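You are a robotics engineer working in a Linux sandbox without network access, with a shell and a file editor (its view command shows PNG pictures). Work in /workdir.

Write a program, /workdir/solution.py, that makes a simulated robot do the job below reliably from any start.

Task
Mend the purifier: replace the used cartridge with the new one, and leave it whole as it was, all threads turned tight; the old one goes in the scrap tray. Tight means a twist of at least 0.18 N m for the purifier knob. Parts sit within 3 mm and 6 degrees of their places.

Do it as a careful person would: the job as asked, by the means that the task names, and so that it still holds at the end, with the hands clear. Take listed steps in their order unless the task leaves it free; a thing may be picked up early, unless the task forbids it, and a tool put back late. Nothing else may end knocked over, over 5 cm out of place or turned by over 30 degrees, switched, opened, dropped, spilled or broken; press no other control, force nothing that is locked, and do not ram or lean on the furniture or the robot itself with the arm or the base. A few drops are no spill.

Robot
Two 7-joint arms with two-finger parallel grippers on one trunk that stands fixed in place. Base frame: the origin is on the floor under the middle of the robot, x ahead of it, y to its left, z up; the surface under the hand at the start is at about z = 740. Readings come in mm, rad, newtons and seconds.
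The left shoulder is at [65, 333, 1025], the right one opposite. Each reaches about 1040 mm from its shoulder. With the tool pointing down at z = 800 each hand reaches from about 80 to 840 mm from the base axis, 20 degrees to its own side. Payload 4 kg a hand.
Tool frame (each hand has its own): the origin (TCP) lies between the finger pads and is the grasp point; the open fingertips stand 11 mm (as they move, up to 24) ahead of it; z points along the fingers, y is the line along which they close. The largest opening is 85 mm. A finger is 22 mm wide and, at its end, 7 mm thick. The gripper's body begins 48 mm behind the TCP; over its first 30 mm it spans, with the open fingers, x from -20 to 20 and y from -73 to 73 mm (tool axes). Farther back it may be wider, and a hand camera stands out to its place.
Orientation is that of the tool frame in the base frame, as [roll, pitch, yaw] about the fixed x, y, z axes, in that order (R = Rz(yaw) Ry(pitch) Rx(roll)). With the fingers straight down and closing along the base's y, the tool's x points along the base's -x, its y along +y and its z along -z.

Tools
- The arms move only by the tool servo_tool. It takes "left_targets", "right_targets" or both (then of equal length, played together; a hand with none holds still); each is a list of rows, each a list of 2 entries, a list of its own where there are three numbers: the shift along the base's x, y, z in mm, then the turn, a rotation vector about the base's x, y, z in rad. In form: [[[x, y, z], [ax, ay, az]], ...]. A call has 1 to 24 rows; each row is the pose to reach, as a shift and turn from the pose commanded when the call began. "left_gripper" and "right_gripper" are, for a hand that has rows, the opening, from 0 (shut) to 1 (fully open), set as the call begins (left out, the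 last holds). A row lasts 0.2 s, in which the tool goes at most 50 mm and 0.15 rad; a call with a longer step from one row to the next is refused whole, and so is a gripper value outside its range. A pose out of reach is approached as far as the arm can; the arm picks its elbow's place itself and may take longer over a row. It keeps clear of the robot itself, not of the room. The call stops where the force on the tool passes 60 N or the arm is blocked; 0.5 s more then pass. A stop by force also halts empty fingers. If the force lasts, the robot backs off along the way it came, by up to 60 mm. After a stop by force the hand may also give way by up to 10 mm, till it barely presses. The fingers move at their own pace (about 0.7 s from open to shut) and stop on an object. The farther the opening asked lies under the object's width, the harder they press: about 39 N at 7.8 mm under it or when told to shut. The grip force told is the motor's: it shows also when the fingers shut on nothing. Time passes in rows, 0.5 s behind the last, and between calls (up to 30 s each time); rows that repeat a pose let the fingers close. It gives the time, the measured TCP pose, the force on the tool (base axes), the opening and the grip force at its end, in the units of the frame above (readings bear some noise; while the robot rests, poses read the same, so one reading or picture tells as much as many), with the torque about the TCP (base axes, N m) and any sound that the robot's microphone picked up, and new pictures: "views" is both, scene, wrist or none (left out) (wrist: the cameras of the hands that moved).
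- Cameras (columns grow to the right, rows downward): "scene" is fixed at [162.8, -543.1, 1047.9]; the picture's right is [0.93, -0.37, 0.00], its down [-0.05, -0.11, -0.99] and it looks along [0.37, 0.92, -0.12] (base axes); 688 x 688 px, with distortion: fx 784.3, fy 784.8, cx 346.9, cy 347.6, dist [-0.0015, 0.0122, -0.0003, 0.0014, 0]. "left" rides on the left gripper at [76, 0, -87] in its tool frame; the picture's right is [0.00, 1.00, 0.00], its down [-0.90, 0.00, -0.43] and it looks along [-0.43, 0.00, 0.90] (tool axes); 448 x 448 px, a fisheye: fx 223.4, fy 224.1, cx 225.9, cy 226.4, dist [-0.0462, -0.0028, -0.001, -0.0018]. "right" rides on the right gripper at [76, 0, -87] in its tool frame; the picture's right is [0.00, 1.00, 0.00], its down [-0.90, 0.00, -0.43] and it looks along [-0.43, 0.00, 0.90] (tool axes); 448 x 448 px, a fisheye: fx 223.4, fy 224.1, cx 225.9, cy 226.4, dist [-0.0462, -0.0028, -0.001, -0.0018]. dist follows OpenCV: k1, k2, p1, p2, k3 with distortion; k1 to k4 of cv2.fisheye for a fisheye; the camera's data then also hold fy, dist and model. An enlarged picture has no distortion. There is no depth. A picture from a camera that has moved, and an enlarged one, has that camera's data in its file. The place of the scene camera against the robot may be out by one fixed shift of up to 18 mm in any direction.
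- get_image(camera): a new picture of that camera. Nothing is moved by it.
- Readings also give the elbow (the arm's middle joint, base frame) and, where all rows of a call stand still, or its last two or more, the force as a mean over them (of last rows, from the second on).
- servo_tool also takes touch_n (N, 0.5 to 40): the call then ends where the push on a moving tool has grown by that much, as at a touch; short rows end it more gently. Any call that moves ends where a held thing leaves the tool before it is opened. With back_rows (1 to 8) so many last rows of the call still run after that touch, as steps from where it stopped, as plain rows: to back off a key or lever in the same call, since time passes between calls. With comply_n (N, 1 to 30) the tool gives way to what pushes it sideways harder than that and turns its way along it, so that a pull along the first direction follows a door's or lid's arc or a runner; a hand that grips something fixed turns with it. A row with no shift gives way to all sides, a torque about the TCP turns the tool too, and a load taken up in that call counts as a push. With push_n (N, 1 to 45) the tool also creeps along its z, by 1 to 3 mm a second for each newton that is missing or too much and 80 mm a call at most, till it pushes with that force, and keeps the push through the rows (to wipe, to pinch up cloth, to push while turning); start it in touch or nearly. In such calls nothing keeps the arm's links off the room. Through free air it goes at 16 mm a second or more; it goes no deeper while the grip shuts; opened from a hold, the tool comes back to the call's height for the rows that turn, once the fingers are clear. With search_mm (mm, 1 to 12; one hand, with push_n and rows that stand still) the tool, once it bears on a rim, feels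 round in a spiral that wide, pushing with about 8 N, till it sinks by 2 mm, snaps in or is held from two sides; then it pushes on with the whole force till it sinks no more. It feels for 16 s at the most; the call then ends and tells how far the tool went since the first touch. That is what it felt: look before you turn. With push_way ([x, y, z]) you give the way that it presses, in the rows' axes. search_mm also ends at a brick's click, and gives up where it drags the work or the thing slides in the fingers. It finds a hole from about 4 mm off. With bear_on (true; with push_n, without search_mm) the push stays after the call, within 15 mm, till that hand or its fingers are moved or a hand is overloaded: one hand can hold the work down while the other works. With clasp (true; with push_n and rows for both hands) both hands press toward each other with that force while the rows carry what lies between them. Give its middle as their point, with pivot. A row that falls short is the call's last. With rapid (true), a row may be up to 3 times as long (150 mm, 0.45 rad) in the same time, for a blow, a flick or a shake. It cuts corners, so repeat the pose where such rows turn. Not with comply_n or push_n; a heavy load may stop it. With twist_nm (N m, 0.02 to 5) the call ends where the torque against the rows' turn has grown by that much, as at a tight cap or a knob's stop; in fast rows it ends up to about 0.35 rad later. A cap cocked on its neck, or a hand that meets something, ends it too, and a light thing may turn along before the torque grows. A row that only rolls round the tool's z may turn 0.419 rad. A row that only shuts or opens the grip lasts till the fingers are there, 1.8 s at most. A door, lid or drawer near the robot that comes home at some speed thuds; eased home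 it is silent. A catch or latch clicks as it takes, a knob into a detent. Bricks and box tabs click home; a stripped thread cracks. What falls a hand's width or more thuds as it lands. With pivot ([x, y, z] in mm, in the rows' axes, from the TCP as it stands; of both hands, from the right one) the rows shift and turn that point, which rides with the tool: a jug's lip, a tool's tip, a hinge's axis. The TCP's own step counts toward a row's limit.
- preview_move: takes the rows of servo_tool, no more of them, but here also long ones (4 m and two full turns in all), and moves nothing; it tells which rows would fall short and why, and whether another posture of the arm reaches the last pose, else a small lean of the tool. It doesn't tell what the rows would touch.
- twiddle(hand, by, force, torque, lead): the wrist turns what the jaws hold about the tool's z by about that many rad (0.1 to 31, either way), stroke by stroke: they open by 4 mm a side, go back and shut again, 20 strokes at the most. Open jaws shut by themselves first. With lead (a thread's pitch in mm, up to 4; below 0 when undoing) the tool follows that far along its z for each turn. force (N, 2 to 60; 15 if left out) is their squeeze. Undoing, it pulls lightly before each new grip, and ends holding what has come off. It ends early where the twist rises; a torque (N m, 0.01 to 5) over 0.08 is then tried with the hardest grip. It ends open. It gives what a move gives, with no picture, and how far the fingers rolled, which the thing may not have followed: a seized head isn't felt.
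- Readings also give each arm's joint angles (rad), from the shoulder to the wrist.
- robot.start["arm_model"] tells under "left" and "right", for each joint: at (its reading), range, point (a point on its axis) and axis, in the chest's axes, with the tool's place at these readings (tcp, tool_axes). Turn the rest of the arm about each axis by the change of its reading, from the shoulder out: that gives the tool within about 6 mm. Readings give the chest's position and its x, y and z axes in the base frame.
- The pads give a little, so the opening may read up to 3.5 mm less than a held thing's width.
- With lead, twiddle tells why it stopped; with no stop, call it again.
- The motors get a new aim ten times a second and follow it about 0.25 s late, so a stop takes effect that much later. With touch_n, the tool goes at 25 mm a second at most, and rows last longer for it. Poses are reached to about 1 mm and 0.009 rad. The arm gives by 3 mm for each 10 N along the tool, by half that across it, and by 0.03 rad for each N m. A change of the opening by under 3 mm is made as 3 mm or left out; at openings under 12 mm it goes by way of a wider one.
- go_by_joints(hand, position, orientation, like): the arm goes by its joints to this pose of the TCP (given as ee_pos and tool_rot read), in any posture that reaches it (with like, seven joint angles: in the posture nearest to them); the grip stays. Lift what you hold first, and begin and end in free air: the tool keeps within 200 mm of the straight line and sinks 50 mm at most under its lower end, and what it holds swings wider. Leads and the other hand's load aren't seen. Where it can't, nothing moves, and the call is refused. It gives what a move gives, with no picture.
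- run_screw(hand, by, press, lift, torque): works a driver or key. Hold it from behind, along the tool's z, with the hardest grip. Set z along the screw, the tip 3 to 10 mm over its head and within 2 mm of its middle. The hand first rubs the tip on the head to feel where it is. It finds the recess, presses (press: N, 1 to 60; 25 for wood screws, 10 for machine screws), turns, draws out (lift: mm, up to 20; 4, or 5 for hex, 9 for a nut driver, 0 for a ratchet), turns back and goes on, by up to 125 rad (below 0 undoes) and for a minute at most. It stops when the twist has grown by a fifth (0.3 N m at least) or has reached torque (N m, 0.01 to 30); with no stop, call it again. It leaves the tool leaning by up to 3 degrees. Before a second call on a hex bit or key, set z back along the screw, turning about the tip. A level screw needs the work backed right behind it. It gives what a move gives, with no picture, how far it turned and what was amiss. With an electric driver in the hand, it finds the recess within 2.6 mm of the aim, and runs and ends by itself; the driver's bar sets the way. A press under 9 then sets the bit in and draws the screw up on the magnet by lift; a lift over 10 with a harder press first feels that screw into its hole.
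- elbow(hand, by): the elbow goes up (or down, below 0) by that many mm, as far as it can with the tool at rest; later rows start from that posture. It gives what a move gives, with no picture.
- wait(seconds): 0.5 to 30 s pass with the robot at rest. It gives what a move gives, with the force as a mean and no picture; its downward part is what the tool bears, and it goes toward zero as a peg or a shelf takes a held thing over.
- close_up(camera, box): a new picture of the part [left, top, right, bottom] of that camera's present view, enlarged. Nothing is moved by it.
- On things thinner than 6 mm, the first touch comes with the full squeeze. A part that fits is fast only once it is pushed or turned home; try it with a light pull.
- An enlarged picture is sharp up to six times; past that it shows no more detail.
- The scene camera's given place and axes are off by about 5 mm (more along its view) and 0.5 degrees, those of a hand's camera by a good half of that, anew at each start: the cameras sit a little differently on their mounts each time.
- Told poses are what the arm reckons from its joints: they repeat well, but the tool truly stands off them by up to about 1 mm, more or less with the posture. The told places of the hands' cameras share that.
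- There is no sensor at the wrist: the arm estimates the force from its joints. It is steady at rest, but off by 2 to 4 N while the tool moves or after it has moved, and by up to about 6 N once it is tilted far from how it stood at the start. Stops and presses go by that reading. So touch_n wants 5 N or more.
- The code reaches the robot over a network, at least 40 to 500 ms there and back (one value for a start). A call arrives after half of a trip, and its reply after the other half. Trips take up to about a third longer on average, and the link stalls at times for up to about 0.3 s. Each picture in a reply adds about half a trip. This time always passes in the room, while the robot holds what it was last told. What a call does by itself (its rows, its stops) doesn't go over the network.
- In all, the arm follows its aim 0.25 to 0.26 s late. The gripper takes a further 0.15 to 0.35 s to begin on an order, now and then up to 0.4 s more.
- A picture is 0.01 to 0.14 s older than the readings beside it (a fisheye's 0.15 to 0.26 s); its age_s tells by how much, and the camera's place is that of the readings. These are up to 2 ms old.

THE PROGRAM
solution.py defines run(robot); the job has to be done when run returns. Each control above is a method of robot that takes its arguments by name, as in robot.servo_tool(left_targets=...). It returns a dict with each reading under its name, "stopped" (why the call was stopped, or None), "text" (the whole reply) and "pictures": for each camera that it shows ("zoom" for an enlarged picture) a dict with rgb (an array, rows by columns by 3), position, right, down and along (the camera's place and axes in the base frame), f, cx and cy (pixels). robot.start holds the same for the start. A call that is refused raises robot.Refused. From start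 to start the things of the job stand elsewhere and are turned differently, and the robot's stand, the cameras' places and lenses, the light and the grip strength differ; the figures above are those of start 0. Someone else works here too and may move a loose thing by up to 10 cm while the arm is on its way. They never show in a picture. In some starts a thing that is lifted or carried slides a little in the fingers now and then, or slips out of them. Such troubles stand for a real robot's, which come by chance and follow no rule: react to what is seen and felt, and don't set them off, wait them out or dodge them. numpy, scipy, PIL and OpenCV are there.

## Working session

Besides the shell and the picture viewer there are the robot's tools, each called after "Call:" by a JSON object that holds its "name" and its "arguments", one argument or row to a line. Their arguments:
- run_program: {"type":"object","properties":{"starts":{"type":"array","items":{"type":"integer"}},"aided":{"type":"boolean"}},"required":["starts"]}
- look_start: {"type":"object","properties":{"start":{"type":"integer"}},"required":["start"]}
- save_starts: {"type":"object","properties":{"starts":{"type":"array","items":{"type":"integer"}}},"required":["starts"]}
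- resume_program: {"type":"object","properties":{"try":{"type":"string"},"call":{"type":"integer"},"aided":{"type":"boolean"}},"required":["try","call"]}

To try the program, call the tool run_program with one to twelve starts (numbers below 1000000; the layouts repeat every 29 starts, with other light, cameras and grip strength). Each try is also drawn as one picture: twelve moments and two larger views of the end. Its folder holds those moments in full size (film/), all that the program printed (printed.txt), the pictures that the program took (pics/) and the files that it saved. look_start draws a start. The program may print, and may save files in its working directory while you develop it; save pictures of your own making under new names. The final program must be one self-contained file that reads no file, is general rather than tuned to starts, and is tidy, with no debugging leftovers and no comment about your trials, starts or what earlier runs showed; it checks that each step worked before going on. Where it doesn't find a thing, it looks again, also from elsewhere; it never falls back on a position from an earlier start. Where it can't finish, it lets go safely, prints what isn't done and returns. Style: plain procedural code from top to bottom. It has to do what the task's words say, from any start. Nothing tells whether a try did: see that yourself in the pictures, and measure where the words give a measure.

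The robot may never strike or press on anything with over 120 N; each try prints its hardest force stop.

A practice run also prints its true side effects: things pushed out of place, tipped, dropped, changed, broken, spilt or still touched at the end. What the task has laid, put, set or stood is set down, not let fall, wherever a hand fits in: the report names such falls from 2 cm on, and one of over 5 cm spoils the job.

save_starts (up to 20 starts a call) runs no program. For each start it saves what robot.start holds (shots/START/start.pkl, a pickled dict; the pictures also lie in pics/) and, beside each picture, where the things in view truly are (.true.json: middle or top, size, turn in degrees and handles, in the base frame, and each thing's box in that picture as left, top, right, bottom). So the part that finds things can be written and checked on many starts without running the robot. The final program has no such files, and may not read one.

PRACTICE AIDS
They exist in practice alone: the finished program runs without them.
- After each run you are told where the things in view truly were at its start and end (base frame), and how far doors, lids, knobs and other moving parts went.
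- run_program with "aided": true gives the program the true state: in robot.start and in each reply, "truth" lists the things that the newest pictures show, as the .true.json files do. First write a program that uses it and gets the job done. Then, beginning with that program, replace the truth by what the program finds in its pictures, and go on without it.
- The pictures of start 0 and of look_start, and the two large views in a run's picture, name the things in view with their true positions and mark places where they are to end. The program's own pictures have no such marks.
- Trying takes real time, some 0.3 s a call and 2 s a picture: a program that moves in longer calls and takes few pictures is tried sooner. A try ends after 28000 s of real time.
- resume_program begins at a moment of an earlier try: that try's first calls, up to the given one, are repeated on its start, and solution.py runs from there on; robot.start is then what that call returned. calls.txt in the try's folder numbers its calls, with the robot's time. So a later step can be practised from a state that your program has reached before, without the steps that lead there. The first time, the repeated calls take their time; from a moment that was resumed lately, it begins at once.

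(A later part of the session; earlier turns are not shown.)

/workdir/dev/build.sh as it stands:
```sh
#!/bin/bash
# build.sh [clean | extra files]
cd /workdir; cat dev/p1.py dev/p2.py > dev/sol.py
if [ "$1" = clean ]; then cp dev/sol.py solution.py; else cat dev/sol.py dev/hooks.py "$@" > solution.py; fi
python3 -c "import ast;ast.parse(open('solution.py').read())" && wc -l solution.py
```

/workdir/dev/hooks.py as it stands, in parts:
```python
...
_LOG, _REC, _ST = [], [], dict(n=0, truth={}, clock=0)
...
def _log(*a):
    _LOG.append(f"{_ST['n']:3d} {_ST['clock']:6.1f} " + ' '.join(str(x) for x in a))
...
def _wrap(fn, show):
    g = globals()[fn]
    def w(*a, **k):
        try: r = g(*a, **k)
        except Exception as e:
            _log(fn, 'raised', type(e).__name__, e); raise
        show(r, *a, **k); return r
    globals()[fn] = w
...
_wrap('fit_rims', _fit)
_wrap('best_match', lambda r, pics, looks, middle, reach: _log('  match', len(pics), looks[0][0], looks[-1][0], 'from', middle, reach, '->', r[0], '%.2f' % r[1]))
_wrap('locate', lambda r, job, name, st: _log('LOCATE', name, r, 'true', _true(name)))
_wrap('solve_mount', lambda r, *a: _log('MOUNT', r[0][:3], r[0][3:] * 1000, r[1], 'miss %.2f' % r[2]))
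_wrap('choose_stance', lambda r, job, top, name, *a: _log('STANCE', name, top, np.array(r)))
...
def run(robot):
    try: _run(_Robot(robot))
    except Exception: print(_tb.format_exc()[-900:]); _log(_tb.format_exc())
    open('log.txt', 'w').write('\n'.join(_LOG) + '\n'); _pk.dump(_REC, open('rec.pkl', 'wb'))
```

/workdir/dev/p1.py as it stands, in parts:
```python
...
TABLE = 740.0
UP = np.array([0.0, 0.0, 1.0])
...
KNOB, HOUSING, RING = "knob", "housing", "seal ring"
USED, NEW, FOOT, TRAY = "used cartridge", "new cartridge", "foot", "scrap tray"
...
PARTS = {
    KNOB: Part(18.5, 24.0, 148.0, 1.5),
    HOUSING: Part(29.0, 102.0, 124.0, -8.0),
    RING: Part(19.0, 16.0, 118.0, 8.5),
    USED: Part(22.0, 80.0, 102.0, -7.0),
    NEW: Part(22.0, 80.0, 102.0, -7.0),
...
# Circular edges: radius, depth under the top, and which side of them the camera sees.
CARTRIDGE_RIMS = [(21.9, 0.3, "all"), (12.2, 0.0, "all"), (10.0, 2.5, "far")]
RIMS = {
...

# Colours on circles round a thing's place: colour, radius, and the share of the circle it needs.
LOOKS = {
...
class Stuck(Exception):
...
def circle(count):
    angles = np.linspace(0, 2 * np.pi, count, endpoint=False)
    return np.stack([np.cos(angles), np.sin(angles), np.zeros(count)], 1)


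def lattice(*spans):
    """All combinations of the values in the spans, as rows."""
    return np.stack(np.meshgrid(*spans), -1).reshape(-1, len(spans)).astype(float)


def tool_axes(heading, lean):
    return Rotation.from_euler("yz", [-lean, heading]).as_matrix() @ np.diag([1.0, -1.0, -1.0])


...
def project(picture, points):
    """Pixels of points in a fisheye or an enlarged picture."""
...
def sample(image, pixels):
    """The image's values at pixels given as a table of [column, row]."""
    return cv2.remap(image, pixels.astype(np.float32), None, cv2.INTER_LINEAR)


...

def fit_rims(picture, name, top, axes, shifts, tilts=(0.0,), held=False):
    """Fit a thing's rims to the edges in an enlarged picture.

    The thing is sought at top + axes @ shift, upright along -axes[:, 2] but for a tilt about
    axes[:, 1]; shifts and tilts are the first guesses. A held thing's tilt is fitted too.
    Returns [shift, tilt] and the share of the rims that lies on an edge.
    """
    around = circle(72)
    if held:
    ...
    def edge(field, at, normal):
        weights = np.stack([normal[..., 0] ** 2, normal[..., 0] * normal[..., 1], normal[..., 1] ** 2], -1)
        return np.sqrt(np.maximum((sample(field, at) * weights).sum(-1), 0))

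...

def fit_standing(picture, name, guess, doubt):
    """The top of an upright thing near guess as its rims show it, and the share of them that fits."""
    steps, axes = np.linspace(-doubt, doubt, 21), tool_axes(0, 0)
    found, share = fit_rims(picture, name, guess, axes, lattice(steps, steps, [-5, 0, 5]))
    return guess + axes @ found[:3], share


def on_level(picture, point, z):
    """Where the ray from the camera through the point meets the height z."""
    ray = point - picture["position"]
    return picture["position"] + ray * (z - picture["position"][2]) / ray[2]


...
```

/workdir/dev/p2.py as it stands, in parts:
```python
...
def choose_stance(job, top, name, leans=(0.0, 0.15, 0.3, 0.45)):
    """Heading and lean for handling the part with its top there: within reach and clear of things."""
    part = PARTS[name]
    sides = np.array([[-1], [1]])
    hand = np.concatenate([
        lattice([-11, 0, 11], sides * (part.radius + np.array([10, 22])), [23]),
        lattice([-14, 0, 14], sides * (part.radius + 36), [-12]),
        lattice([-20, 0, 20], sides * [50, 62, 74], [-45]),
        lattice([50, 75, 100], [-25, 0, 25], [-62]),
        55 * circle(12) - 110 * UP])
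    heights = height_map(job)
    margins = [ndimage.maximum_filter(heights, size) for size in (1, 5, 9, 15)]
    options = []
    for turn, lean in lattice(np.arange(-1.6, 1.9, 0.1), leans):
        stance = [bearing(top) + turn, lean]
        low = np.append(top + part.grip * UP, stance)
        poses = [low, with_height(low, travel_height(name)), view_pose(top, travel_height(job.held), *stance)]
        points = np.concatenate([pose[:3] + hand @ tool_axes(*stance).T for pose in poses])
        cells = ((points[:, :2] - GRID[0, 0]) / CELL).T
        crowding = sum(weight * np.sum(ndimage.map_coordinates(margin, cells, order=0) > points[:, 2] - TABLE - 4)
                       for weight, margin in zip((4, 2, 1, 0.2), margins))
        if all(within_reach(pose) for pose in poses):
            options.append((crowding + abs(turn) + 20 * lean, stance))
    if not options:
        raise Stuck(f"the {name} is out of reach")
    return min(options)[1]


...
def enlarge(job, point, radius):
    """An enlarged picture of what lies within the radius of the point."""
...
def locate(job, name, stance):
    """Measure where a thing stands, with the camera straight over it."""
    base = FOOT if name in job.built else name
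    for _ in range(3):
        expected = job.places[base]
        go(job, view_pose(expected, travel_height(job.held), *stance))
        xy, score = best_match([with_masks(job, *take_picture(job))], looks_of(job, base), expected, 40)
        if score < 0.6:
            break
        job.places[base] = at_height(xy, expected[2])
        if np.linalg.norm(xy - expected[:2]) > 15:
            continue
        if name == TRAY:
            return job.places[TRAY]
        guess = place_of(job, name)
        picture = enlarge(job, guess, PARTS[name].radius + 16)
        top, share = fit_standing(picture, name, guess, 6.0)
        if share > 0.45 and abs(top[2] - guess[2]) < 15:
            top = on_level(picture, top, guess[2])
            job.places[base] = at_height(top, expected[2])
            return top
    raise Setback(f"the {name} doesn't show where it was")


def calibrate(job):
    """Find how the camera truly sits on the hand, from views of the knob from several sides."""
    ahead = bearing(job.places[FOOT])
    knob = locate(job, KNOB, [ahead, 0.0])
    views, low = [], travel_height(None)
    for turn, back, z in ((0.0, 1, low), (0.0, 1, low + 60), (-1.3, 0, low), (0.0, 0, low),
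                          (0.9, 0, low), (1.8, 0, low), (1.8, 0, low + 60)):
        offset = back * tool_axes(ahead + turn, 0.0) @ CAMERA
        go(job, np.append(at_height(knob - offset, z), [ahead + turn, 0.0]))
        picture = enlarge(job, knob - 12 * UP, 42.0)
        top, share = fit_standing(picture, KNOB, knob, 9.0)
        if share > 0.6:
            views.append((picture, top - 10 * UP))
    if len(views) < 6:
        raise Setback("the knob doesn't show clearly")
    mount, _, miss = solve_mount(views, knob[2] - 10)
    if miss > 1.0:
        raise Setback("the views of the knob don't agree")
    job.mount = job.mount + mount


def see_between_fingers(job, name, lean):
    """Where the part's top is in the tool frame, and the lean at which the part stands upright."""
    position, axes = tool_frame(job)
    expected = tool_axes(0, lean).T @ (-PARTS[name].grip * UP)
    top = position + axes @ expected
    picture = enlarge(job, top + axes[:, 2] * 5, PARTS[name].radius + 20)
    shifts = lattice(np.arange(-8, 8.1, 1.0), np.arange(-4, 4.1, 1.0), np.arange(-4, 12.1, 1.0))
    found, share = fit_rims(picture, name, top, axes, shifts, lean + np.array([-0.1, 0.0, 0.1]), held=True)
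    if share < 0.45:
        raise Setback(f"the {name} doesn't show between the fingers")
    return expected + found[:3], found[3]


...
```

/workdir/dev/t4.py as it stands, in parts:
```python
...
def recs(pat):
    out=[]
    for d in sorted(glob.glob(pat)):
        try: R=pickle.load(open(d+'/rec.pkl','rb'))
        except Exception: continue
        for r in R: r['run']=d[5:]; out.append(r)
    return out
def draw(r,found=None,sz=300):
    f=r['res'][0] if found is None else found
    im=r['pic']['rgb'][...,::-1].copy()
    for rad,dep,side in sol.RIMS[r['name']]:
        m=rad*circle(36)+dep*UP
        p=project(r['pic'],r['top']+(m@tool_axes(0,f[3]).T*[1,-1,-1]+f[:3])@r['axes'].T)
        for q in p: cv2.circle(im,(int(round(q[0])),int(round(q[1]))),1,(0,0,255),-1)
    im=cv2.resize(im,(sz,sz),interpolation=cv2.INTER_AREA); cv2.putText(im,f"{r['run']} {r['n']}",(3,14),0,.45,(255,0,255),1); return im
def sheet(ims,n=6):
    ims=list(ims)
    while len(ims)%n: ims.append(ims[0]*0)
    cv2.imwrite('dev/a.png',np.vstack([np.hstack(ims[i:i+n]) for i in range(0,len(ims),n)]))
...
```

View /workdir/dev/a.png

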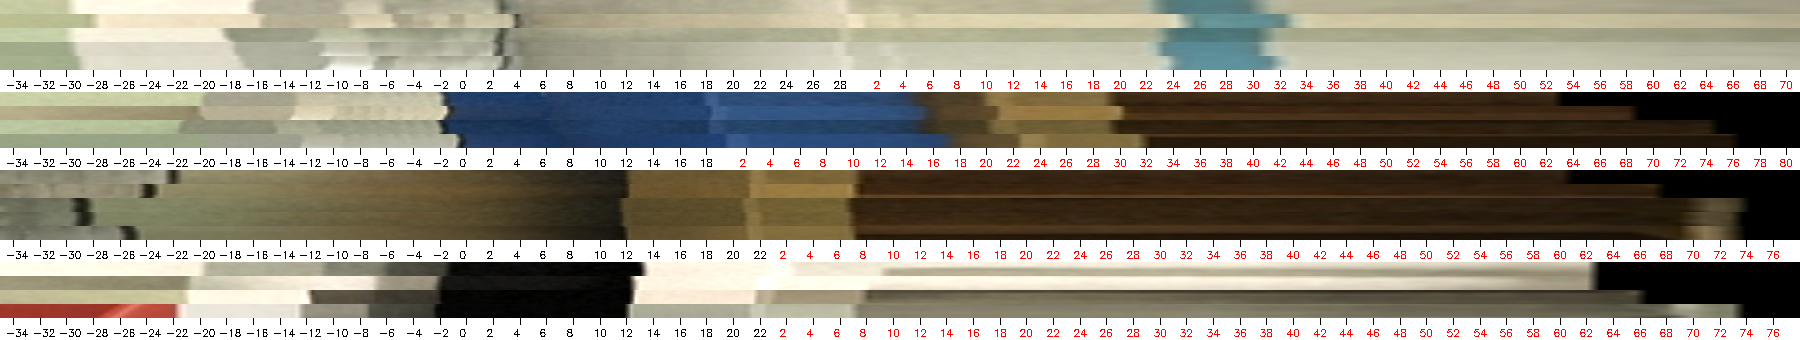

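```bash
cd /workdir; python3 - <<'E'
s=open('dev/p1.py').read()
a=s.index('CARTRIDGE_RIMS ='); b=s.index('# Colours on circles')
s=s[:a]+'''CARTRIDGE_RIMS = [(22.0, 0.7, "far"), (21.3, 0.0, "near"), (22.0, 7.3, "near"), (12.2, 0.0, "all"), (10.0, 2.5, "far")]
RIMS = {
    KNOB: [(18.7, 6.0, "far"), (18.7, 7.3, "near"), (18.7, 24.0, "near")],
    HOUSING: [(29.0, 0.4, "far"), (28.6, 0.0, "near"), (29.1, 24.3, "near"), (29.1, 32.3, "near"), (4.7, 0.0, "all")],
    RING: [(19.0, 0.7, "far"), (18.3, 0.0, "near"), (19.0, 15.5, "near"), (6.4, 0.0, "all")],
    USED: CARTRIDGE_RIMS,
    NEW: CARTRIDGE_RIMS,
    FOOT: [(65.0, 8.0, "all")],
}

'''+s[b:]
a=s.index('def fit_rims'); b=s.index('def fit_standing')
s=s[:a]+'''def rim_points(name, camera, held):
    """Points on those rims of a thing that a camera sees (in the thing's axes), and their tangents."""
    around = circle(72)
    if held:
        around = around[np.abs(around[:, 1]) < 0.93]     # the pads hide the rest
    points, tangents = [], []
    for radius, depth, side in RIMS[name]:
        facing = around @ camera > radius
        shown = around[{"all": facing | ~facing, "near": facing, "far": ~facing}[side]][::1 if radius > 8 else 2]
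        points.append(radius * shown + depth * UP)
        tangents.append(np.cross(UP, shown))
    return np.concatenate(points), np.concatenate(tangents)


def edge_field(picture, scale):
    """The picture's gradients as xx, 2xy and yy, in units of its grain. scale: pixels to the mm."""
    image = np.log(cv2.GaussianBlur(picture["rgb"].astype(np.float32), (0, 0), max(1.0, 0.2 * scale)) + 25)
    dx, dy = cv2.Sobel(image, -1, 1, 0), cv2.Sobel(image, -1, 0, 1)
    field = np.dstack([(dx * dx).sum(2), 2 * (dx * dy).sum(2), (dy * dy).sum(2)])
    return field / (np.median(field[..., 0] + field[..., 2]) + 1e-6)


def edge_strength(field, pixels, normals):
    weights = np.stack([normals[..., 0] ** 2, normals[..., 0] * normals[..., 1], normals[..., 1] ** 2], -1)
    return np.sqrt(np.maximum((sample(field, pixels) * weights).sum(-1), 0))


def fit_rims(picture, name, top, axes, shifts, tilts=(0.0,), held=False):
    """Fit a thing's rims to the edges in an enlarged picture.

    The thing is sought at top + axes @ shift, upright along -axes[:, 2] but for a tilt about
    axes[:, 1]; shifts and tilts are the first guesses. A held thing's tilt is fitted too.
    Returns [shift, tilt] and the share of the rims that lies on an edge.
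    """
    points, tangents = rim_points(name, (picture["position"] - top) @ axes, held)
    scale = picture["f"] / np.linalg.norm(top - picture["position"])
    field, free = edge_field(picture, scale), 4 if held else 3

    def pixels(shift, tilt, model=points):
        turned = model @ tool_axes(0, tilt).T * [1, -1, -1]
        return project(picture, top + (turned + shift) @ axes.T)

    def normals(shift, tilt):
        along = pixels(shift, tilt, points + 0.01 * tangents) - pixels(shift, tilt)
        return along[:, ::-1] * [1, -1] / np.linalg.norm(along, axis=1, keepdims=True)

    def refine(found):
        for band in (1.2, 0.8, 0.5, 0.5):
            normal, steps = normals(found[:3], found[3]), np.linspace(-band, band, 31) * scale
            lines = pixels(found[:3], found[3])[:, None] + normal[:, None] * steps[:, None]
            strength = edge_strength(field, lines, normal[:, None])
            peak = np.argmax(strength, 1)
            marks = lines[np.arange(len(lines)), peak]
            clear = (strength.max(1) > 2) & (peak > 0) & (peak < len(steps) - 1)
            if clear.sum() < 12:
                return found, 0.0

            def misses(values):
                values = np.append(values, found[free:])
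                return ((pixels(values[:3], values[3]) - marks) * normal).sum(1)[clear] / scale

            found[:free] = least_squares(misses, found[:free], loss="cauchy", f_scale=0.15,
                                         x_scale=[1, 1, 3, 0.03][:free], max_nfev=15).x
        return found, np.sum(np.abs(misses(found[:free])) < 0.3) / len(points)

    # For the rough search, faint and strong edges count alike.
    even = field / (cv2.GaussianBlur(field[..., 0] + field[..., 2], (0, 0), scale) + 9)[..., None]
    even = cv2.GaussianBlur(even, (0, 0), 0.35 * scale)
    guesses = np.concatenate([np.column_stack([shifts, np.full(len(shifts), tilt)]) for tilt in tilts])
    scores = np.concatenate([edge_strength(even, pixels(shifts[:, None], tilt), normals(np.zeros(3), tilt)).mean(1)
                             for tilt in tilts])
    return max((refine(guess) for guess in guesses[np.argsort(-scores)[:5]]), key=lambda fit: fit[1])


'''+s[b:]
open('dev/p1.py','w').write(s)
E
dev/build.sh
cat > dev/t6.py <<'E'
from t4 import *
pat=sys.argv[1] if len(sys.argv)>1 else 'runs/013_*'
R=[r for r in recs(pat) if r['held']]; seen={}; bad=[]; rng=np.random.default_rng(0); acc={}
shifts=lattice(np.arange(-8,8.1,.8),np.arange(-4,4.1,.8),np.arange(-4,12.1,.8))
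t=time.time();n=0
for r in R:
    opened=r['tcp'][2]>2*PARTS[r['name']].radius+5
    k=(r['run'],r['name'],opened); seen[k]=seen.get(k,0)+1
    if seen[k]>2: continue
    lean=np.arcsin(r['axes'][2,0])
    f,s=fit_rims(r['pic'],r['name'],r['top'],r['axes'],shifts,lean+np.array([-.1,-.05,0,.05,.1]),True); n+=2
    d=rng.uniform([-5,-2,-8],[5,2,2]); dt=rng.uniform(-.1,.1)
    f2,s2=fit_rims(r['pic'],r['name'],r['top']+r['axes']@d,r['axes'],shifts,dt+lean+np.array([-.1,-.05,0,.05,.1]),True); f2[:3]+=d
    g=(f-[0,0,0,lean])*[1,1,1,100]; dd=np.abs((f2-f)*[1,1,1,100]).max()
    if s<.6 or dd>1: print(r['run'],r['n'],r['name'],opened,g,'%.2f %.2f'%(s,s2),(f2-f)*[1,1,1,100]); bad.append(draw(r,f))
    if s>.5: acc.setdefault((r['name'],opened),[]).append(np.append(g,s))
for k,v in acc.items(): print(k,len(v),np.mean(v,0),np.std(v,0),'min share %.2f'%np.min(v,0)[-1])
print('t',(time.time()-t)/n)
if bad: sheet(bad[:18])
E
python3 dev/t6.py
```

```text
850 solution.py
013_start0 151 new cartridge True [ 0.43  0.9  -0.01  0.61] 0.59 0.58 [ 0.05 -0.   -0.07  0.17]
013_start16 159 seal ring True [-4.47 -0.96 -5.54 -9.17] 0.29 0.30 [ 0.01 -0.04 -0.01  0.03]
013_start27 152 new cartridge True [-4.22  1.64  1.17 -4.82] 0.29 0.28 [-0.9   0.02  0.89 -0.64]
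013_start27 169 new cartridge True [-5.79  1.99  2.3  -4.29] 0.27 0.33 [  4.1   -0.     2.46 -15.91]
013_start6 148 new cartridge True [-9.3   3.38 -3.35  9.58] 0.22 0.25 [ 1.35  0.09 -1.31  1.5 ]
013_start6 190 seal ring True [ -7.69  -1.07  -1.03 -15.86] 0.35 0.31 [-0.22  0.04  0.16  7.87]
('knob', True) 4 [-0.13 -0.11 -0.65  0.22  0.97] [0.24 0.33 0.78 0.58 0.05] min share 0.89
('knob', False) 4 [ 0.37  0.42 -0.53 -0.73  0.87] [0.55 0.33 0.64 0.19 0.04] min share 0.81
('housing', True) 5 [-0.37 -0.34 -0.14 -0.35  0.78] [0.26 0.42 0.39 0.96 0.02] min share 0.76
('housing', False) 4 [-0.61  0.37 -0.   -2.87  0.85] [0.47 0.26 0.23 1.58 0.08] min share 0.72
('seal ring', True) 4 [-0.04  0.08  0.22 -0.    0.78] [0.43 0.46 0.24 0.35 0.03] min share 0.74
('seal ring', False) 4 [-0.66  0.37 -0.03 -0.94  0.91] [0.67 0.22 1.62 0.92 0.02] min share 0.89
('used cartridge', True) 5 [ 0.23  0.17 -0.63  0.91  0.76] [0.23 0.29 0.32 0.51 0.01] min share 0.75
('used cartridge', False) 4 [-0.11  0.45 -0.05  0.37  0.91] [0.39 0.3  0.38 0.71 0.01] min share 0.90
('new cartridge', True) 4 [ 0.32  0.18  0.16 -0.13  0.75] [0.28 0.62 0.31 0.57 0.11] min share 0.59
('new cartridge', False) 2 [0.22 0.57 0.   1.48 0.86] [0.06 0.11 0.29 0.5  0.  ] min share 0.86
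t 0.2612784332699246
```

```bash
cd /workdir; python3 - <<'E'
s=open('dev/p1.py').read()
s=s.replace('''        turned = model @ tool_axes(0, tilt).T * [1, -1, -1]
''','''        turned = model * [1, -1, -1] @ tool_axes(0, tilt)
''')
s=s.replace('''    points, tangents = rim_points(name, (picture["position"] - top) @ axes, held)''','''    camera = tool_axes(0, np.mean(tilts)) @ axes.T @ (picture["position"] - top) * [1, -1, -1]
    points, tangents = rim_points(name, camera, held)''')
open('dev/p1.py','w').write(s)
s=open('dev/p2.py').read()
s=s.replace('''        crowding = sum(weight * np.sum(ndimage.map_coordinates(margin, cells, order=0) > points[:, 2] - TABLE - 4)''','''        levels = np.maximum(points[:, 2] - TABLE - 4, 1)
        crowding = sum(weight * np.sum(ndimage.map_coordinates(margin, cells, order=0) > levels)''')
s=s.replace('''    shifts = lattice(np.arange(-8, 8.1, 1.0), np.arange(-4, 4.1, 1.0), np.arange(-4, 12.1, 1.0))
    found, share = fit_rims(picture, name, top, axes, shifts, lean + np.array([-0.1, 0.0, 0.1]), held=True)''','''    shifts = 0.8 * lattice(range(-10, 11), range(-5, 6), range(-5, 16))
    found, share = fit_rims(picture, name, top, axes, shifts, lean + 0.05 * np.arange(-2, 3), held=True)''')
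s=s.replace("picture = enlarge(job, top + axes[:, 2] * 5, PARTS[name].radius + 20)","picture = enlarge(job, top + axes[:, 2] * 8, PARTS[name].radius + 20)")
open('dev/p2.py','w').write(s)
s=open('dev/t4.py').read()
s=s.replace("m@tool_axes(0,f[3]).T*[1,-1,-1]","m*[1,-1,-1]@tool_axes(0,f[3])")
open('dev/t4.py','w').write(s)
E
dev/build.sh; python3 dev/t6.py; cat > dev/t7.py <<'E'
from t4 import *
pat=sys.argv[1] if len(sys.argv)>1 else 'runs/013_*'
acc={}; cnt={}; rng=np.random.default_rng(0)
for r in recs(pat):
    cnt[r['run']]=cnt.get(r['run'],0)+1
    if r['held'] or cnt[r['run']]<=8 or r['true'] is None: continue
    g=r['top']+np.append(rng.uniform(-2,2,2),0)
    p,s=fit_standing(r['pic'],r['name'],g,6); q=on_level(r['pic'],p,g[2]); old=on_level(r['pic'],r['top']+r['axes']@r['res'][0][:3],g[2])
    acc.setdefault((r['name'],round(g[2])),[]).append([*(q-old)[:2],p[2]-g[2],s])
for k,v in sorted(acc.items()): print(k,len(v),np.mean(v,0),np.std(v,0),'min share %.2f'%np.min(v,0)[-1])
E
python3 dev/t7.py; grep -h "match 1" runs/013_*/log.txt | awk '{print $5,$6,$7,$8,$NF}' | sort | awk '{k=$1" "$2" "$3" "$4; a[k]=a[k]" "$NF} END{for(k in a) print k":"a[k]}' | cut -c1-200
```

```text
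852 solution.py
013_start0 151 new cartridge True [ 0.4   0.91  0.02 -0.91] 0.60 0.59 [ 0.04 -0.01 -0.05 -0.09]
013_start6 148 new cartridge True [-10.23   3.88  -1.76  -4.21] 0.22 0.20 [ 6.12 -0.49 -8.02  3.69]
('knob', True) 4 [-0.13 -0.11 -0.64 -0.46  0.97] [0.24 0.33 0.78 0.15 0.05] min share 0.89
('knob', False) 4 [ 0.37  0.42 -0.53 -0.17  0.87] [0.55 0.33 0.65 0.83 0.04] min share 0.81
('housing', True) 5 [-0.37 -0.35 -0.14  0.31  0.78] [0.26 0.42 0.4  1.4  0.02] min share 0.76
('housing', False) 4 [-0.7   0.35 -0.04 -2.24  0.86] [0.35 0.24 0.24 2.17 0.07] min share 0.75
('seal ring', True) 6 [ 0.01 -0.1   0.03  1.03  0.79] [0.42 0.53 0.34 2.02 0.04] min share 0.74
('seal ring', False) 4 [-0.66  0.37 -0.03  0.99  0.91] [0.68 0.23 1.6  1.05 0.02] min share 0.89
('used cartridge', True) 5 [ 0.22  0.16 -0.62 -0.52  0.76] [0.22 0.29 0.32 0.14 0.01] min share 0.74
('used cartridge', False) 4 [-0.1   0.45 -0.06 -0.44  0.91] [0.39 0.3  0.38 0.68 0.01] min share 0.90
('new cartridge', True) 6 [ 0.25  0.32 -0.02 -0.13  0.79] [0.26 0.55 0.39 0.53 0.1 ] min share 0.60
('new cartridge', False) 2 [0.22 0.57 0.   1.73 0.86] [0.06 0.11 0.29 1.3  0.  ] min share 0.86
t 0.2638028515709771
('foot', 762) 2 [ 0.   -0.   -0.26  0.85] [0.   0.01 0.1  0.08] min share 0.78
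('housing', 842) 4 [ 0.    0.   -0.42  0.87] [0.   0.   0.08 0.07] min share 0.81
('housing', 864) 5 [ 0.    0.01 -0.55  0.9 ] [0.01 0.01 0.12 0.03] min share 0.85
('knob', 764) 4 [-0.    0.    1.32  1.  ] [0.  0.  0.2 0. ] min share 1.00
('knob', 888) 4 [0.   0.   0.28 1.  ] [0.   0.   0.18 0.  ] min share 1.00
('new cartridge', 820) 13 [-0.   -0.01  0.13  0.91] [0.   0.   0.36 0.01] min share 0.89
('new cartridge', 842) 2 [ 0.    0.   -0.19  1.  ] [0.   0.   0.06 0.  ] min share 1.00
('seal ring', 756) 14 [-0.    0.   -0.89  0.99] [0.01 0.   0.25 0.01] min share 0.97
('seal ring', 858) 4 [-0.   -0.   -0.14  1.  ] [0.   0.01 0.22 0.  ] min share 1.00
('used cartridge', 824) 4 [-0.   -0.01  0.38  0.92] [0.   0.   0.26 0.  ] min share 0.92
('used cartridge', 842) 5 [-0.02 -0.02  1.5   0.75] [0.06 0.04 0.87 0.03] min share 0.72
not table not blue: 0.75 0.87 1.04 1.04
dark ground from [632.92: 1.04
dark ground from [632.83: 1.04
tan ground from [384.33: 1.05
dark ground from [633.73: 1.04
dark ground from [501.: 1.04
blue ground from [419.03: 1.05
white ground from [513.: 1.05
tan ground from [518.29: 1.05
blue ground from [421.42: 1.05
blue ground from [421.24: 1.05
white ground from [543.: 1.05
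dark ground from [411.: 1.04
blue ground from [373.33: 1.05
blue ground from [373.1: 1.05
blue ground from [372.: 1.05
white ground from [615.: 1.05
not table white from: 0.80 0.93 0.95 1.03 1.04 1.04 1.04
dark ground from [632.98: 1.04
dark ground from [534.: 1.05
dark ground from [527.56: 1.05
dark ground from [510.54: 1.04
blue ground from [421.45: 1.05
blue ground from [421.4: 1.05
blue ground from [373.26: 1.05
dark ground from [632.99: 1.04
blue ground from [373.27: 1.05
white ground from [426.: 1.05
not table not dark: 0.76 0.83 0.84 0.88 0.96 1.02 1.04 1.04
blue ground from [534.: 1.05
dark ground from [804.21: 1.05
dark ground from [717.29: 1.04
tan ground from [451.33: 1.05
red not red from: 1.05 1.05 1.05 1.05
dark ground from [804.13: 1.05
blue ground from [373.39: 1.05
tan ground from [687.1: 1.05
not table table from: 1.00 1.05
dark ground from [804.23: 1.05
dark ground from [804.05: 1.05
blue ground from [444.: 1.05
not table not tan: 0.83 0.89 0.95 0.98 1.04
dark ground from [804.42: 1.05
dark ground from [615.: 1.04
blue ground from [417.: 1.05
```

```bash
cd /workdir; python3 - <<'E'
s=open('dev/p1.py').read()
s=s.replace('''    steps, axes = np.linspace(-doubt, doubt, 21), tool_axes(0, 0)
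    found, share = fit_rims(picture, name, guess, axes, lattice(steps, steps, [-5, 0, 5]))''','''    steps, axes = np.linspace(-10, 10, 31), tool_axes(0, 0)
    found, share = fit_rims(picture, name, guess, axes, lattice(steps, steps, [-8, -4, 0, 4, 8]))''')
s=s.replace("def fit_standing(picture, name, guess, doubt):","def fit_standing(picture, name, guess):")
open('dev/p1.py','w').write(s)
s=open('dev/p2.py').read()
s=s.replace("fit_standing(picture, name, guess, 6.0)","fit_standing(picture, name, guess)").replace("fit_standing(picture, KNOB, knob, 9.0)","fit_standing(picture, KNOB, knob)")
s=s.replace("picture = enlarge(job, guess, PARTS[name].radius + 16)","picture = enlarge(job, guess, PARTS[name].radius + 18)")
open('dev/p2.py','w').write(s)
s=open('dev/hooks.py').read()
s=s.replace("_wrap('best_match', lambda r, pics, looks, middle, reach: _log('  match', len(pics), looks[0][0], looks[-1][0], 'from', middle, reach, '->', r[0], '%.2f' % r[1]))",
"""_wrap('best_match', lambda r, pics, looks, middle, reach: _log('  match', len(pics), looks[0][0], looks[-1][0], 'from', middle, reach, '->', r[0], '%.2f' % r[1]))
_FISH = []
_wrap('take_picture', lambda r, job: _FISH.append(dict(n=_ST['n'], shot=r, held=job.held, built=list(job.built), places=dict(job.places), tint=getattr(job, 'tint', None), truth=dict(_ST['truth']), tcp=_ST['tcp'])))""")
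s=s.replace("_pk.dump(_REC, open('rec.pkl', 'wb'))","_pk.dump(_REC, open('rec.pkl', 'wb')); _pk.dump(_FISH, open('fish.pkl', 'wb'))")
open('dev/hooks.py','w').write(s)
E
sed -i "s/fit_standing(r\['pic'\],r\['name'\],g,6)/fit_standing(r['pic'],r['name'],g)/" dev/t7.py; dev/build.sh; python3 dev/t7.py | awk '{print $1,$2,$3,$NF}' | tr '\n' ' '
```

```text
854 solution.py
('foot', 762) 2 0.78 ('housing', 842) 4 0.81 ('housing', 864) 5 0.85 ('knob', 764) 4 1.00 ('knob', 888) 4 1.00 ('new cartridge', 820) 0.89 ('new cartridge', 842) 1.00 ('seal ring', 756) 0.97 ('seal ring', 858) 0.99 ('used cartridge', 824) 0.92 ('used cartridge', 842) 0.72 
```

Call:
{"name": "run_program", "arguments": {
  "starts": [0,3,4,6,16,27],
  "aided": true
}}

```text
start 0: the program ran to its end; ended at 757 s after 252 calls; force stops 0; side effects: none; picture: runs/014_start0/film.png
truly, at the start (base frame, mm): purifier foot middle [564.0, 137.0, 808.0], turned -122.0 degrees; new cartridge middle [634.0, 221.0, 780.0], turned -121.0 degrees; purifier housing middle [555.0, 152.0, 813.0], turned -122.0 degrees; purifier knob middle [555.0, 152.0, 876.0], turned -122.0 degrees; scrap tray top [451.0, 372.0, 744.0], turned -92.0 degrees; water basin middle [497.0, -65.0, 760.0], turned -90.0 degrees; scrap tray middle [451.0, 372.0, 755.0], turned -92.0 degrees; water pump middle [447.0, -195.0, 766.0], turned -90.0 degrees; battery cover middle [542.0, -195.0, 755.0], turned -90.0 degrees; battery middle [607.0, -160.0, 765.0], turned -90.0 degrees; battery middle [607.0, -230.0, 765.0], turned -90.0 degrees; noodle strainer middle [669.0, -65.0, 761.0], turned -90.0 degrees
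truly, at the end (base frame, mm): purifier foot middle [564.0, 137.0, 808.0], turned -122.0 degrees; seal ring middle [555.0, 152.0, 850.0], turned -125.0 degrees; purifier housing middle [555.0, 152.0, 813.0], turned -111.0 degrees; purifier knob middle [555.0, 152.0, 876.0], turned -75.0 degrees; used cartridge middle [452.0, 374.0, 784.0], turned -98.0 degrees; scrap tray top [451.0, 372.0, 744.0], turned -92.0 degrees; water basin middle [497.0, -65.0, 760.0], turned -90.0 degrees; leaflet middle [824.0, 260.0, 873.0], turned -100.0 degrees; scrap tray middle [451.0, 372.0, 755.0], turned -92.0 degrees; noodle strainer middle [669.0, -65.0, 761.0], turned -90.0 degrees; battery middle [607.0, -160.0, 765.0], turned -90.0 degrees; water pump middle [447.0, -195.0, 766.0], turned -90.0 degrees; dipping cup middle [682.0, -168.0, 762.0], turned -90.0 degrees; battery cover middle [542.0, -195.0, 755.0], turned -90.0 degrees; battery middle [607.0, -230.0, 765.0], turned -90.0 degrees; pump spout middle [678.0, -237.0, 753.0], turned 80.0 degrees
Setback: the seal ring didn't come to rest where it should (-4 mm off)
Done.

start 3: the program ran to its end; ended at 761 s after 230 calls; force stops 0; side effects: none; picture: runs/014_start3/film.png
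truly, at the start (base frame, mm): purifier foot middle [492.0, 92.0, 808.0], turned -122.0 degrees; new cartridge middle [555.0, 211.0, 780.0], turned -108.0 degrees; purifier housing middle [483.0, 107.0, 813.0], turned -122.0 degrees; purifier knob middle [483.0, 107.0, 876.0], turned -122.0 degrees; scrap tray top [465.0, 377.0, 744.0], turned -71.0 degrees; water basin middle [497.0, -115.0, 760.0], turned -90.0 degrees; water pump middle [447.0, -245.0, 766.0], turned -90.0 degrees; scrap tray middle [465.0, 377.0, 755.0], turned -71.0 degrees; battery cover middle [542.0, -245.0, 755.0], turned -90.0 degrees; battery middle [607.0, -210.0, 765.0], turned -90.0 degrees; noodle strainer middle [669.0, -115.0, 761.0], turned -90.0 degrees; battery middle [607.0, -280.0, 765.0], turned -90.0 degrees
truly, at the end (base frame, mm): purifier foot middle [492.0, 92.0, 808.0], turned -122.0 degrees; seal ring middle [483.0, 107.0, 850.0], turned -46.0 degrees; purifier housing middle [482.0, 108.0, 813.0], turned -127.0 degrees; purifier knob middle [483.0, 107.0, 876.0], turned 115.0 degrees; used cartridge middle [465.0, 379.0, 784.0], turned -87.0 degrees; scrap tray top [465.0, 377.0, 744.0], turned -71.0 degrees; water basin middle [497.0, -115.0, 760.0], turned -90.0 degrees; scrap tray middle [465.0, 377.0, 755.0], turned -71.0 degrees; noodle strainer middle [669.0, -115.0, 761.0], turned -90.0 degrees; water pump middle [447.0, -245.0, 766.0], turned -90.0 degrees; battery middle [607.0, -210.0, 765.0], turned -90.0 degrees; leaflet middle [852.0, 188.0, 873.0], turned -96.0 degrees; battery cover middle [542.0, -245.0, 755.0], turned -90.0 degrees; dipping cup middle [682.0, -218.0, 762.0], turned -90.0 degrees; battery middle [607.0, -280.0, 765.0], turned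 -90.0 degrees
Done.

start 4: the program ran to its end; ended at 375 s after 127 calls; force stops 0; side effects: none; picture: runs/014_start4/film.png
truly, at the start (base frame, mm): purifier foot middle [695.0, 92.0, 808.0], turned -95.0 degrees; new cartridge middle [696.0, 339.0, 780.0], turned -86.0 degrees; purifier housing middle [680.0, 101.0, 813.0], turned -95.0 degrees; purifier knob middle [680.0, 101.0, 876.0], turned -95.0 degrees; scrap tray top [545.0, 388.0, 744.0], turned -12.0 degrees; scrap tray middle [545.0, 388.0, 755.0], turned -12.0 degrees; water basin middle [547.0, -65.0, 760.0], turned -90.0 degrees; water pump middle [497.0, -195.0, 766.0], turned -90.0 degrees; battery cover middle [592.0, -195.0, 755.0], turned -90.0 degrees; battery middle [657.0, -160.0, 765.0], turned -90.0 degrees
truly, at the end (base frame, mm): purifier foot middle [695.0, 92.0, 808.0], turned -95.0 degrees; new cartridge middle [696.0, 339.0, 780.0], turned -86.0 degrees; seal ring middle [680.0, 101.0, 850.0], turned -95.0 degrees; purifier housing middle [636.0, 238.0, 791.0], turned -84.0 degrees; purifier knob middle [538.0, 101.0, 752.0], turned -34.0 degrees; used cartridge middle [680.0, 101.0, 802.0], turned -95.0 degrees; scrap tray top [545.0, 388.0, 744.0], turned -12.0 degrees; water basin middle [547.0, -65.0, 760.0], turned -90.0 degrees; noodle strainer middle [719.0, -65.0, 761.0], turned -90.0 degrees; scrap tray middle [545.0, 388.0, 755.0], turned -12.0 degrees; battery middle [657.0, -160.0, 765.0], turned -90.0 degrees; leaflet middle [918.0, 278.0, 873.0], turned -89.0 degrees; dipping cup middle [732.0, -168.0, 762.0], turned -90.0 degrees; battery cover middle [592.0, -195.0, 755.0], turned -90.0 degrees; water pump middle [497.0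, -195.0, 766.0], turned -90.0 degrees; battery middle [657.0, -230.0, 765.0], turned -90.0 degrees
Setback: the seal ring doesn't show where it was
Setback: the seal ring doesn't show where it was
Setback: the seal ring doesn't show where it was
Setback: the seal ring doesn't show where it was
Setback: the seal ring doesn't show where it was
Not done: the seal ring doesn't show where it was

start 6: the program ran to its end; ended at 694 s after 228 calls; force stops 0; side effects: none; picture: runs/014_start6/film.png
truly, at the start (base frame, mm): purifier foot middle [484.0, 31.0, 808.0], turned -95.0 degrees; new cartridge middle [527.0, 290.0, 780.0], turned -90.0 degrees; purifier housing middle [469.0, 40.0, 813.0], turned -95.0 degrees; purifier knob middle [469.0, 40.0, 876.0], turned -95.0 degrees; scrap tray top [384.0, 284.0, 744.0], turned 129.0 degrees; water basin middle [397.0, -115.0, 760.0], turned -90.0 degrees; scrap tray middle [384.0, 284.0, 755.0], turned 129.0 degrees; battery middle [507.0, -210.0, 765.0], turned -90.0 degrees; water pump middle [347.0, -245.0, 766.0], turned -90.0 degrees; battery cover middle [442.0, -245.0, 755.0], turned -90.0 degrees; noodle strainer middle [569.0, -115.0, 761.0], turned -90.0 degrees
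truly, at the end (base frame, mm): purifier foot middle [484.0, 31.0, 808.0], turned -95.0 degrees; seal ring middle [469.0, 40.0, 850.0], turned -107.0 degrees; purifier housing middle [469.0, 41.0, 813.0], turned -101.0 degrees; purifier knob middle [469.0, 40.0, 876.0], turned 135.0 degrees; used cartridge middle [384.0, 284.0, 784.0], turned -68.0 degrees; scrap tray top [384.0, 284.0, 744.0], turned 129.0 degrees; water basin middle [397.0, -115.0, 760.0], turned -90.0 degrees; noodle strainer middle [569.0, -115.0, 761.0], turned -90.0 degrees; battery middle [507.0, -210.0, 765.0], turned -90.0 degrees; scrap tray middle [384.0, 284.0, 755.0], turned 129.0 degrees; dipping cup middle [582.0, -218.0, 762.0], turned -90.0 degrees; battery cover middle [442.0, -245.0, 755.0], turned -90.0 degrees; leaflet middle [738.0, 233.0, 873.0], turned -95.0 degrees; water pump middle [347.0, -245.0, 766.0], turned -90.0 degrees; battery middle [507.0, -280.0, 765.0], turned -90.0 degrees; pump spout middle [578.0, -286.0, 753.0], turned 80.0 degrees
Done.

start 16: the program ran to its end; ended at 732 s after 236 calls; force stops 0; side effects: none; picture: runs/014_start16/film.png
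truly, at the start (base frame, mm): purifier foot middle [577.0, 61.0, 808.0], turned -101.0 degrees; new cartridge middle [718.0, 325.0, 780.0], turned -87.0 degrees; purifier housing middle [564.0, 72.0, 813.0], turned -101.0 degrees; purifier knob middle [564.0, 72.0, 876.0], turned -101.0 degrees; scrap tray top [518.0, 347.0, 744.0], turned -68.0 degrees; scrap tray middle [518.0, 347.0, 755.0], turned -68.0 degrees; water basin middle [547.0, -115.0, 760.0], turned -90.0 degrees; water pump middle [497.0, -245.0, 766.0], turned -90.0 degrees; battery cover middle [592.0, -245.0, 755.0], turned -90.0 degrees; leaflet middle [858.0, 210.0, 873.0], turned -89.0 degrees; battery middle [657.0, -210.0, 765.0], turned -90.0 degrees
truly, at the end (base frame, mm): purifier foot middle [577.0, 61.0, 808.0], turned -102.0 degrees; seal ring middle [564.0, 72.0, 850.0], turned 165.0 degrees; purifier housing middle [563.0, 72.0, 813.0], turned -102.0 degrees; purifier knob middle [564.0, 72.0, 876.0], turned -22.0 degrees; used cartridge middle [520.0, 348.0, 784.0], turned -73.0 degrees; scrap tray top [518.0, 347.0, 744.0], turned -68.0 degrees; water basin middle [547.0, -115.0, 760.0], turned -90.0 degrees; noodle strainer middle [719.0, -115.0, 761.0], turned -90.0 degrees; scrap tray middle [518.0, 347.0, 755.0], turned -68.0 degrees; leaflet middle [858.0, 210.0, 873.0], turned -89.0 degrees; battery middle [657.0, -210.0, 765.0], turned -90.0 degrees; battery cover middle [592.0, -245.0, 755.0], turned -90.0 degrees; water pump middle [497.0, -245.0, 766.0], turned -90.0 degrees; dipping cup middle [732.0, -218.0, 762.0], turned -90.0 degrees; battery middle [657.0, -280.0, 765.0], turned -90.0 degrees; pump spout middle [728.0, -287.0, 753.0], turned 80.0 degrees
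Done.

start 27: the program ran to its end; ended at 841 s after 249 calls; force stops 0; side effects: none; picture: runs/014_start27/film.png
truly, at the start (base frame, mm): purifier foot middle [652.0, 185.0, 808.0], turned -124.0 degrees; new cartridge middle [805.0, 353.0, 780.0], turned -108.0 degrees; purifier housing middle [644.0, 201.0, 813.0], turned -124.0 degrees; purifier knob middle [644.0, 201.0, 876.0], turned -124.0 degrees; scrap tray top [686.0, 413.0, 744.0], turned -77.0 degrees; water pump middle [547.0, -145.0, 766.0], turned -90.0 degrees; water basin middle [597.0, -15.0, 760.0], turned -90.0 degrees; scrap tray middle [686.0, 413.0, 755.0], turned -77.0 degrees
truly, at the end (base frame, mm): purifier foot middle [653.0, 185.0, 808.0], turned -124.0 degrees; seal ring middle [644.0, 201.0, 850.0], turned -135.0 degrees; purifier housing middle [645.0, 201.0, 813.0], turned -44.0 degrees; purifier knob middle [644.0, 201.0, 876.0], turned -68.0 degrees; used cartridge middle [688.0, 415.0, 784.0], turned -98.0 degrees; scrap tray top [686.0, 413.0, 744.0], turned -77.0 degrees; scrap tray middle [686.0, 413.0, 755.0], turned -77.0 degrees; water basin middle [597.0, -15.0, 760.0], turned -90.0 degrees; noodle strainer middle [769.0, -15.0, 761.0], turned -90.0 degrees; leaflet middle [957.0, 316.0, 873.0], turned -89.0 degrees; battery middle [707.0, -110.0, 765.0], turned -90.0 degrees; battery cover middle [642.0, -145.0, 755.0], turned -90.0 degrees; dipping cup middle [782.0, -118.0, 762.0], turned -90.0 degrees; water pump middle [547.0, -145.0, 766.0], turned -90.0 degrees; battery middle [707.0, -180.0, 765.0], turned -90.0 degrees; pump spout middle [778.0, -186.0, 753.0], turned 80.0 degrees
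Setback: the new cartridge doesn't show between the fingers
Done.
```

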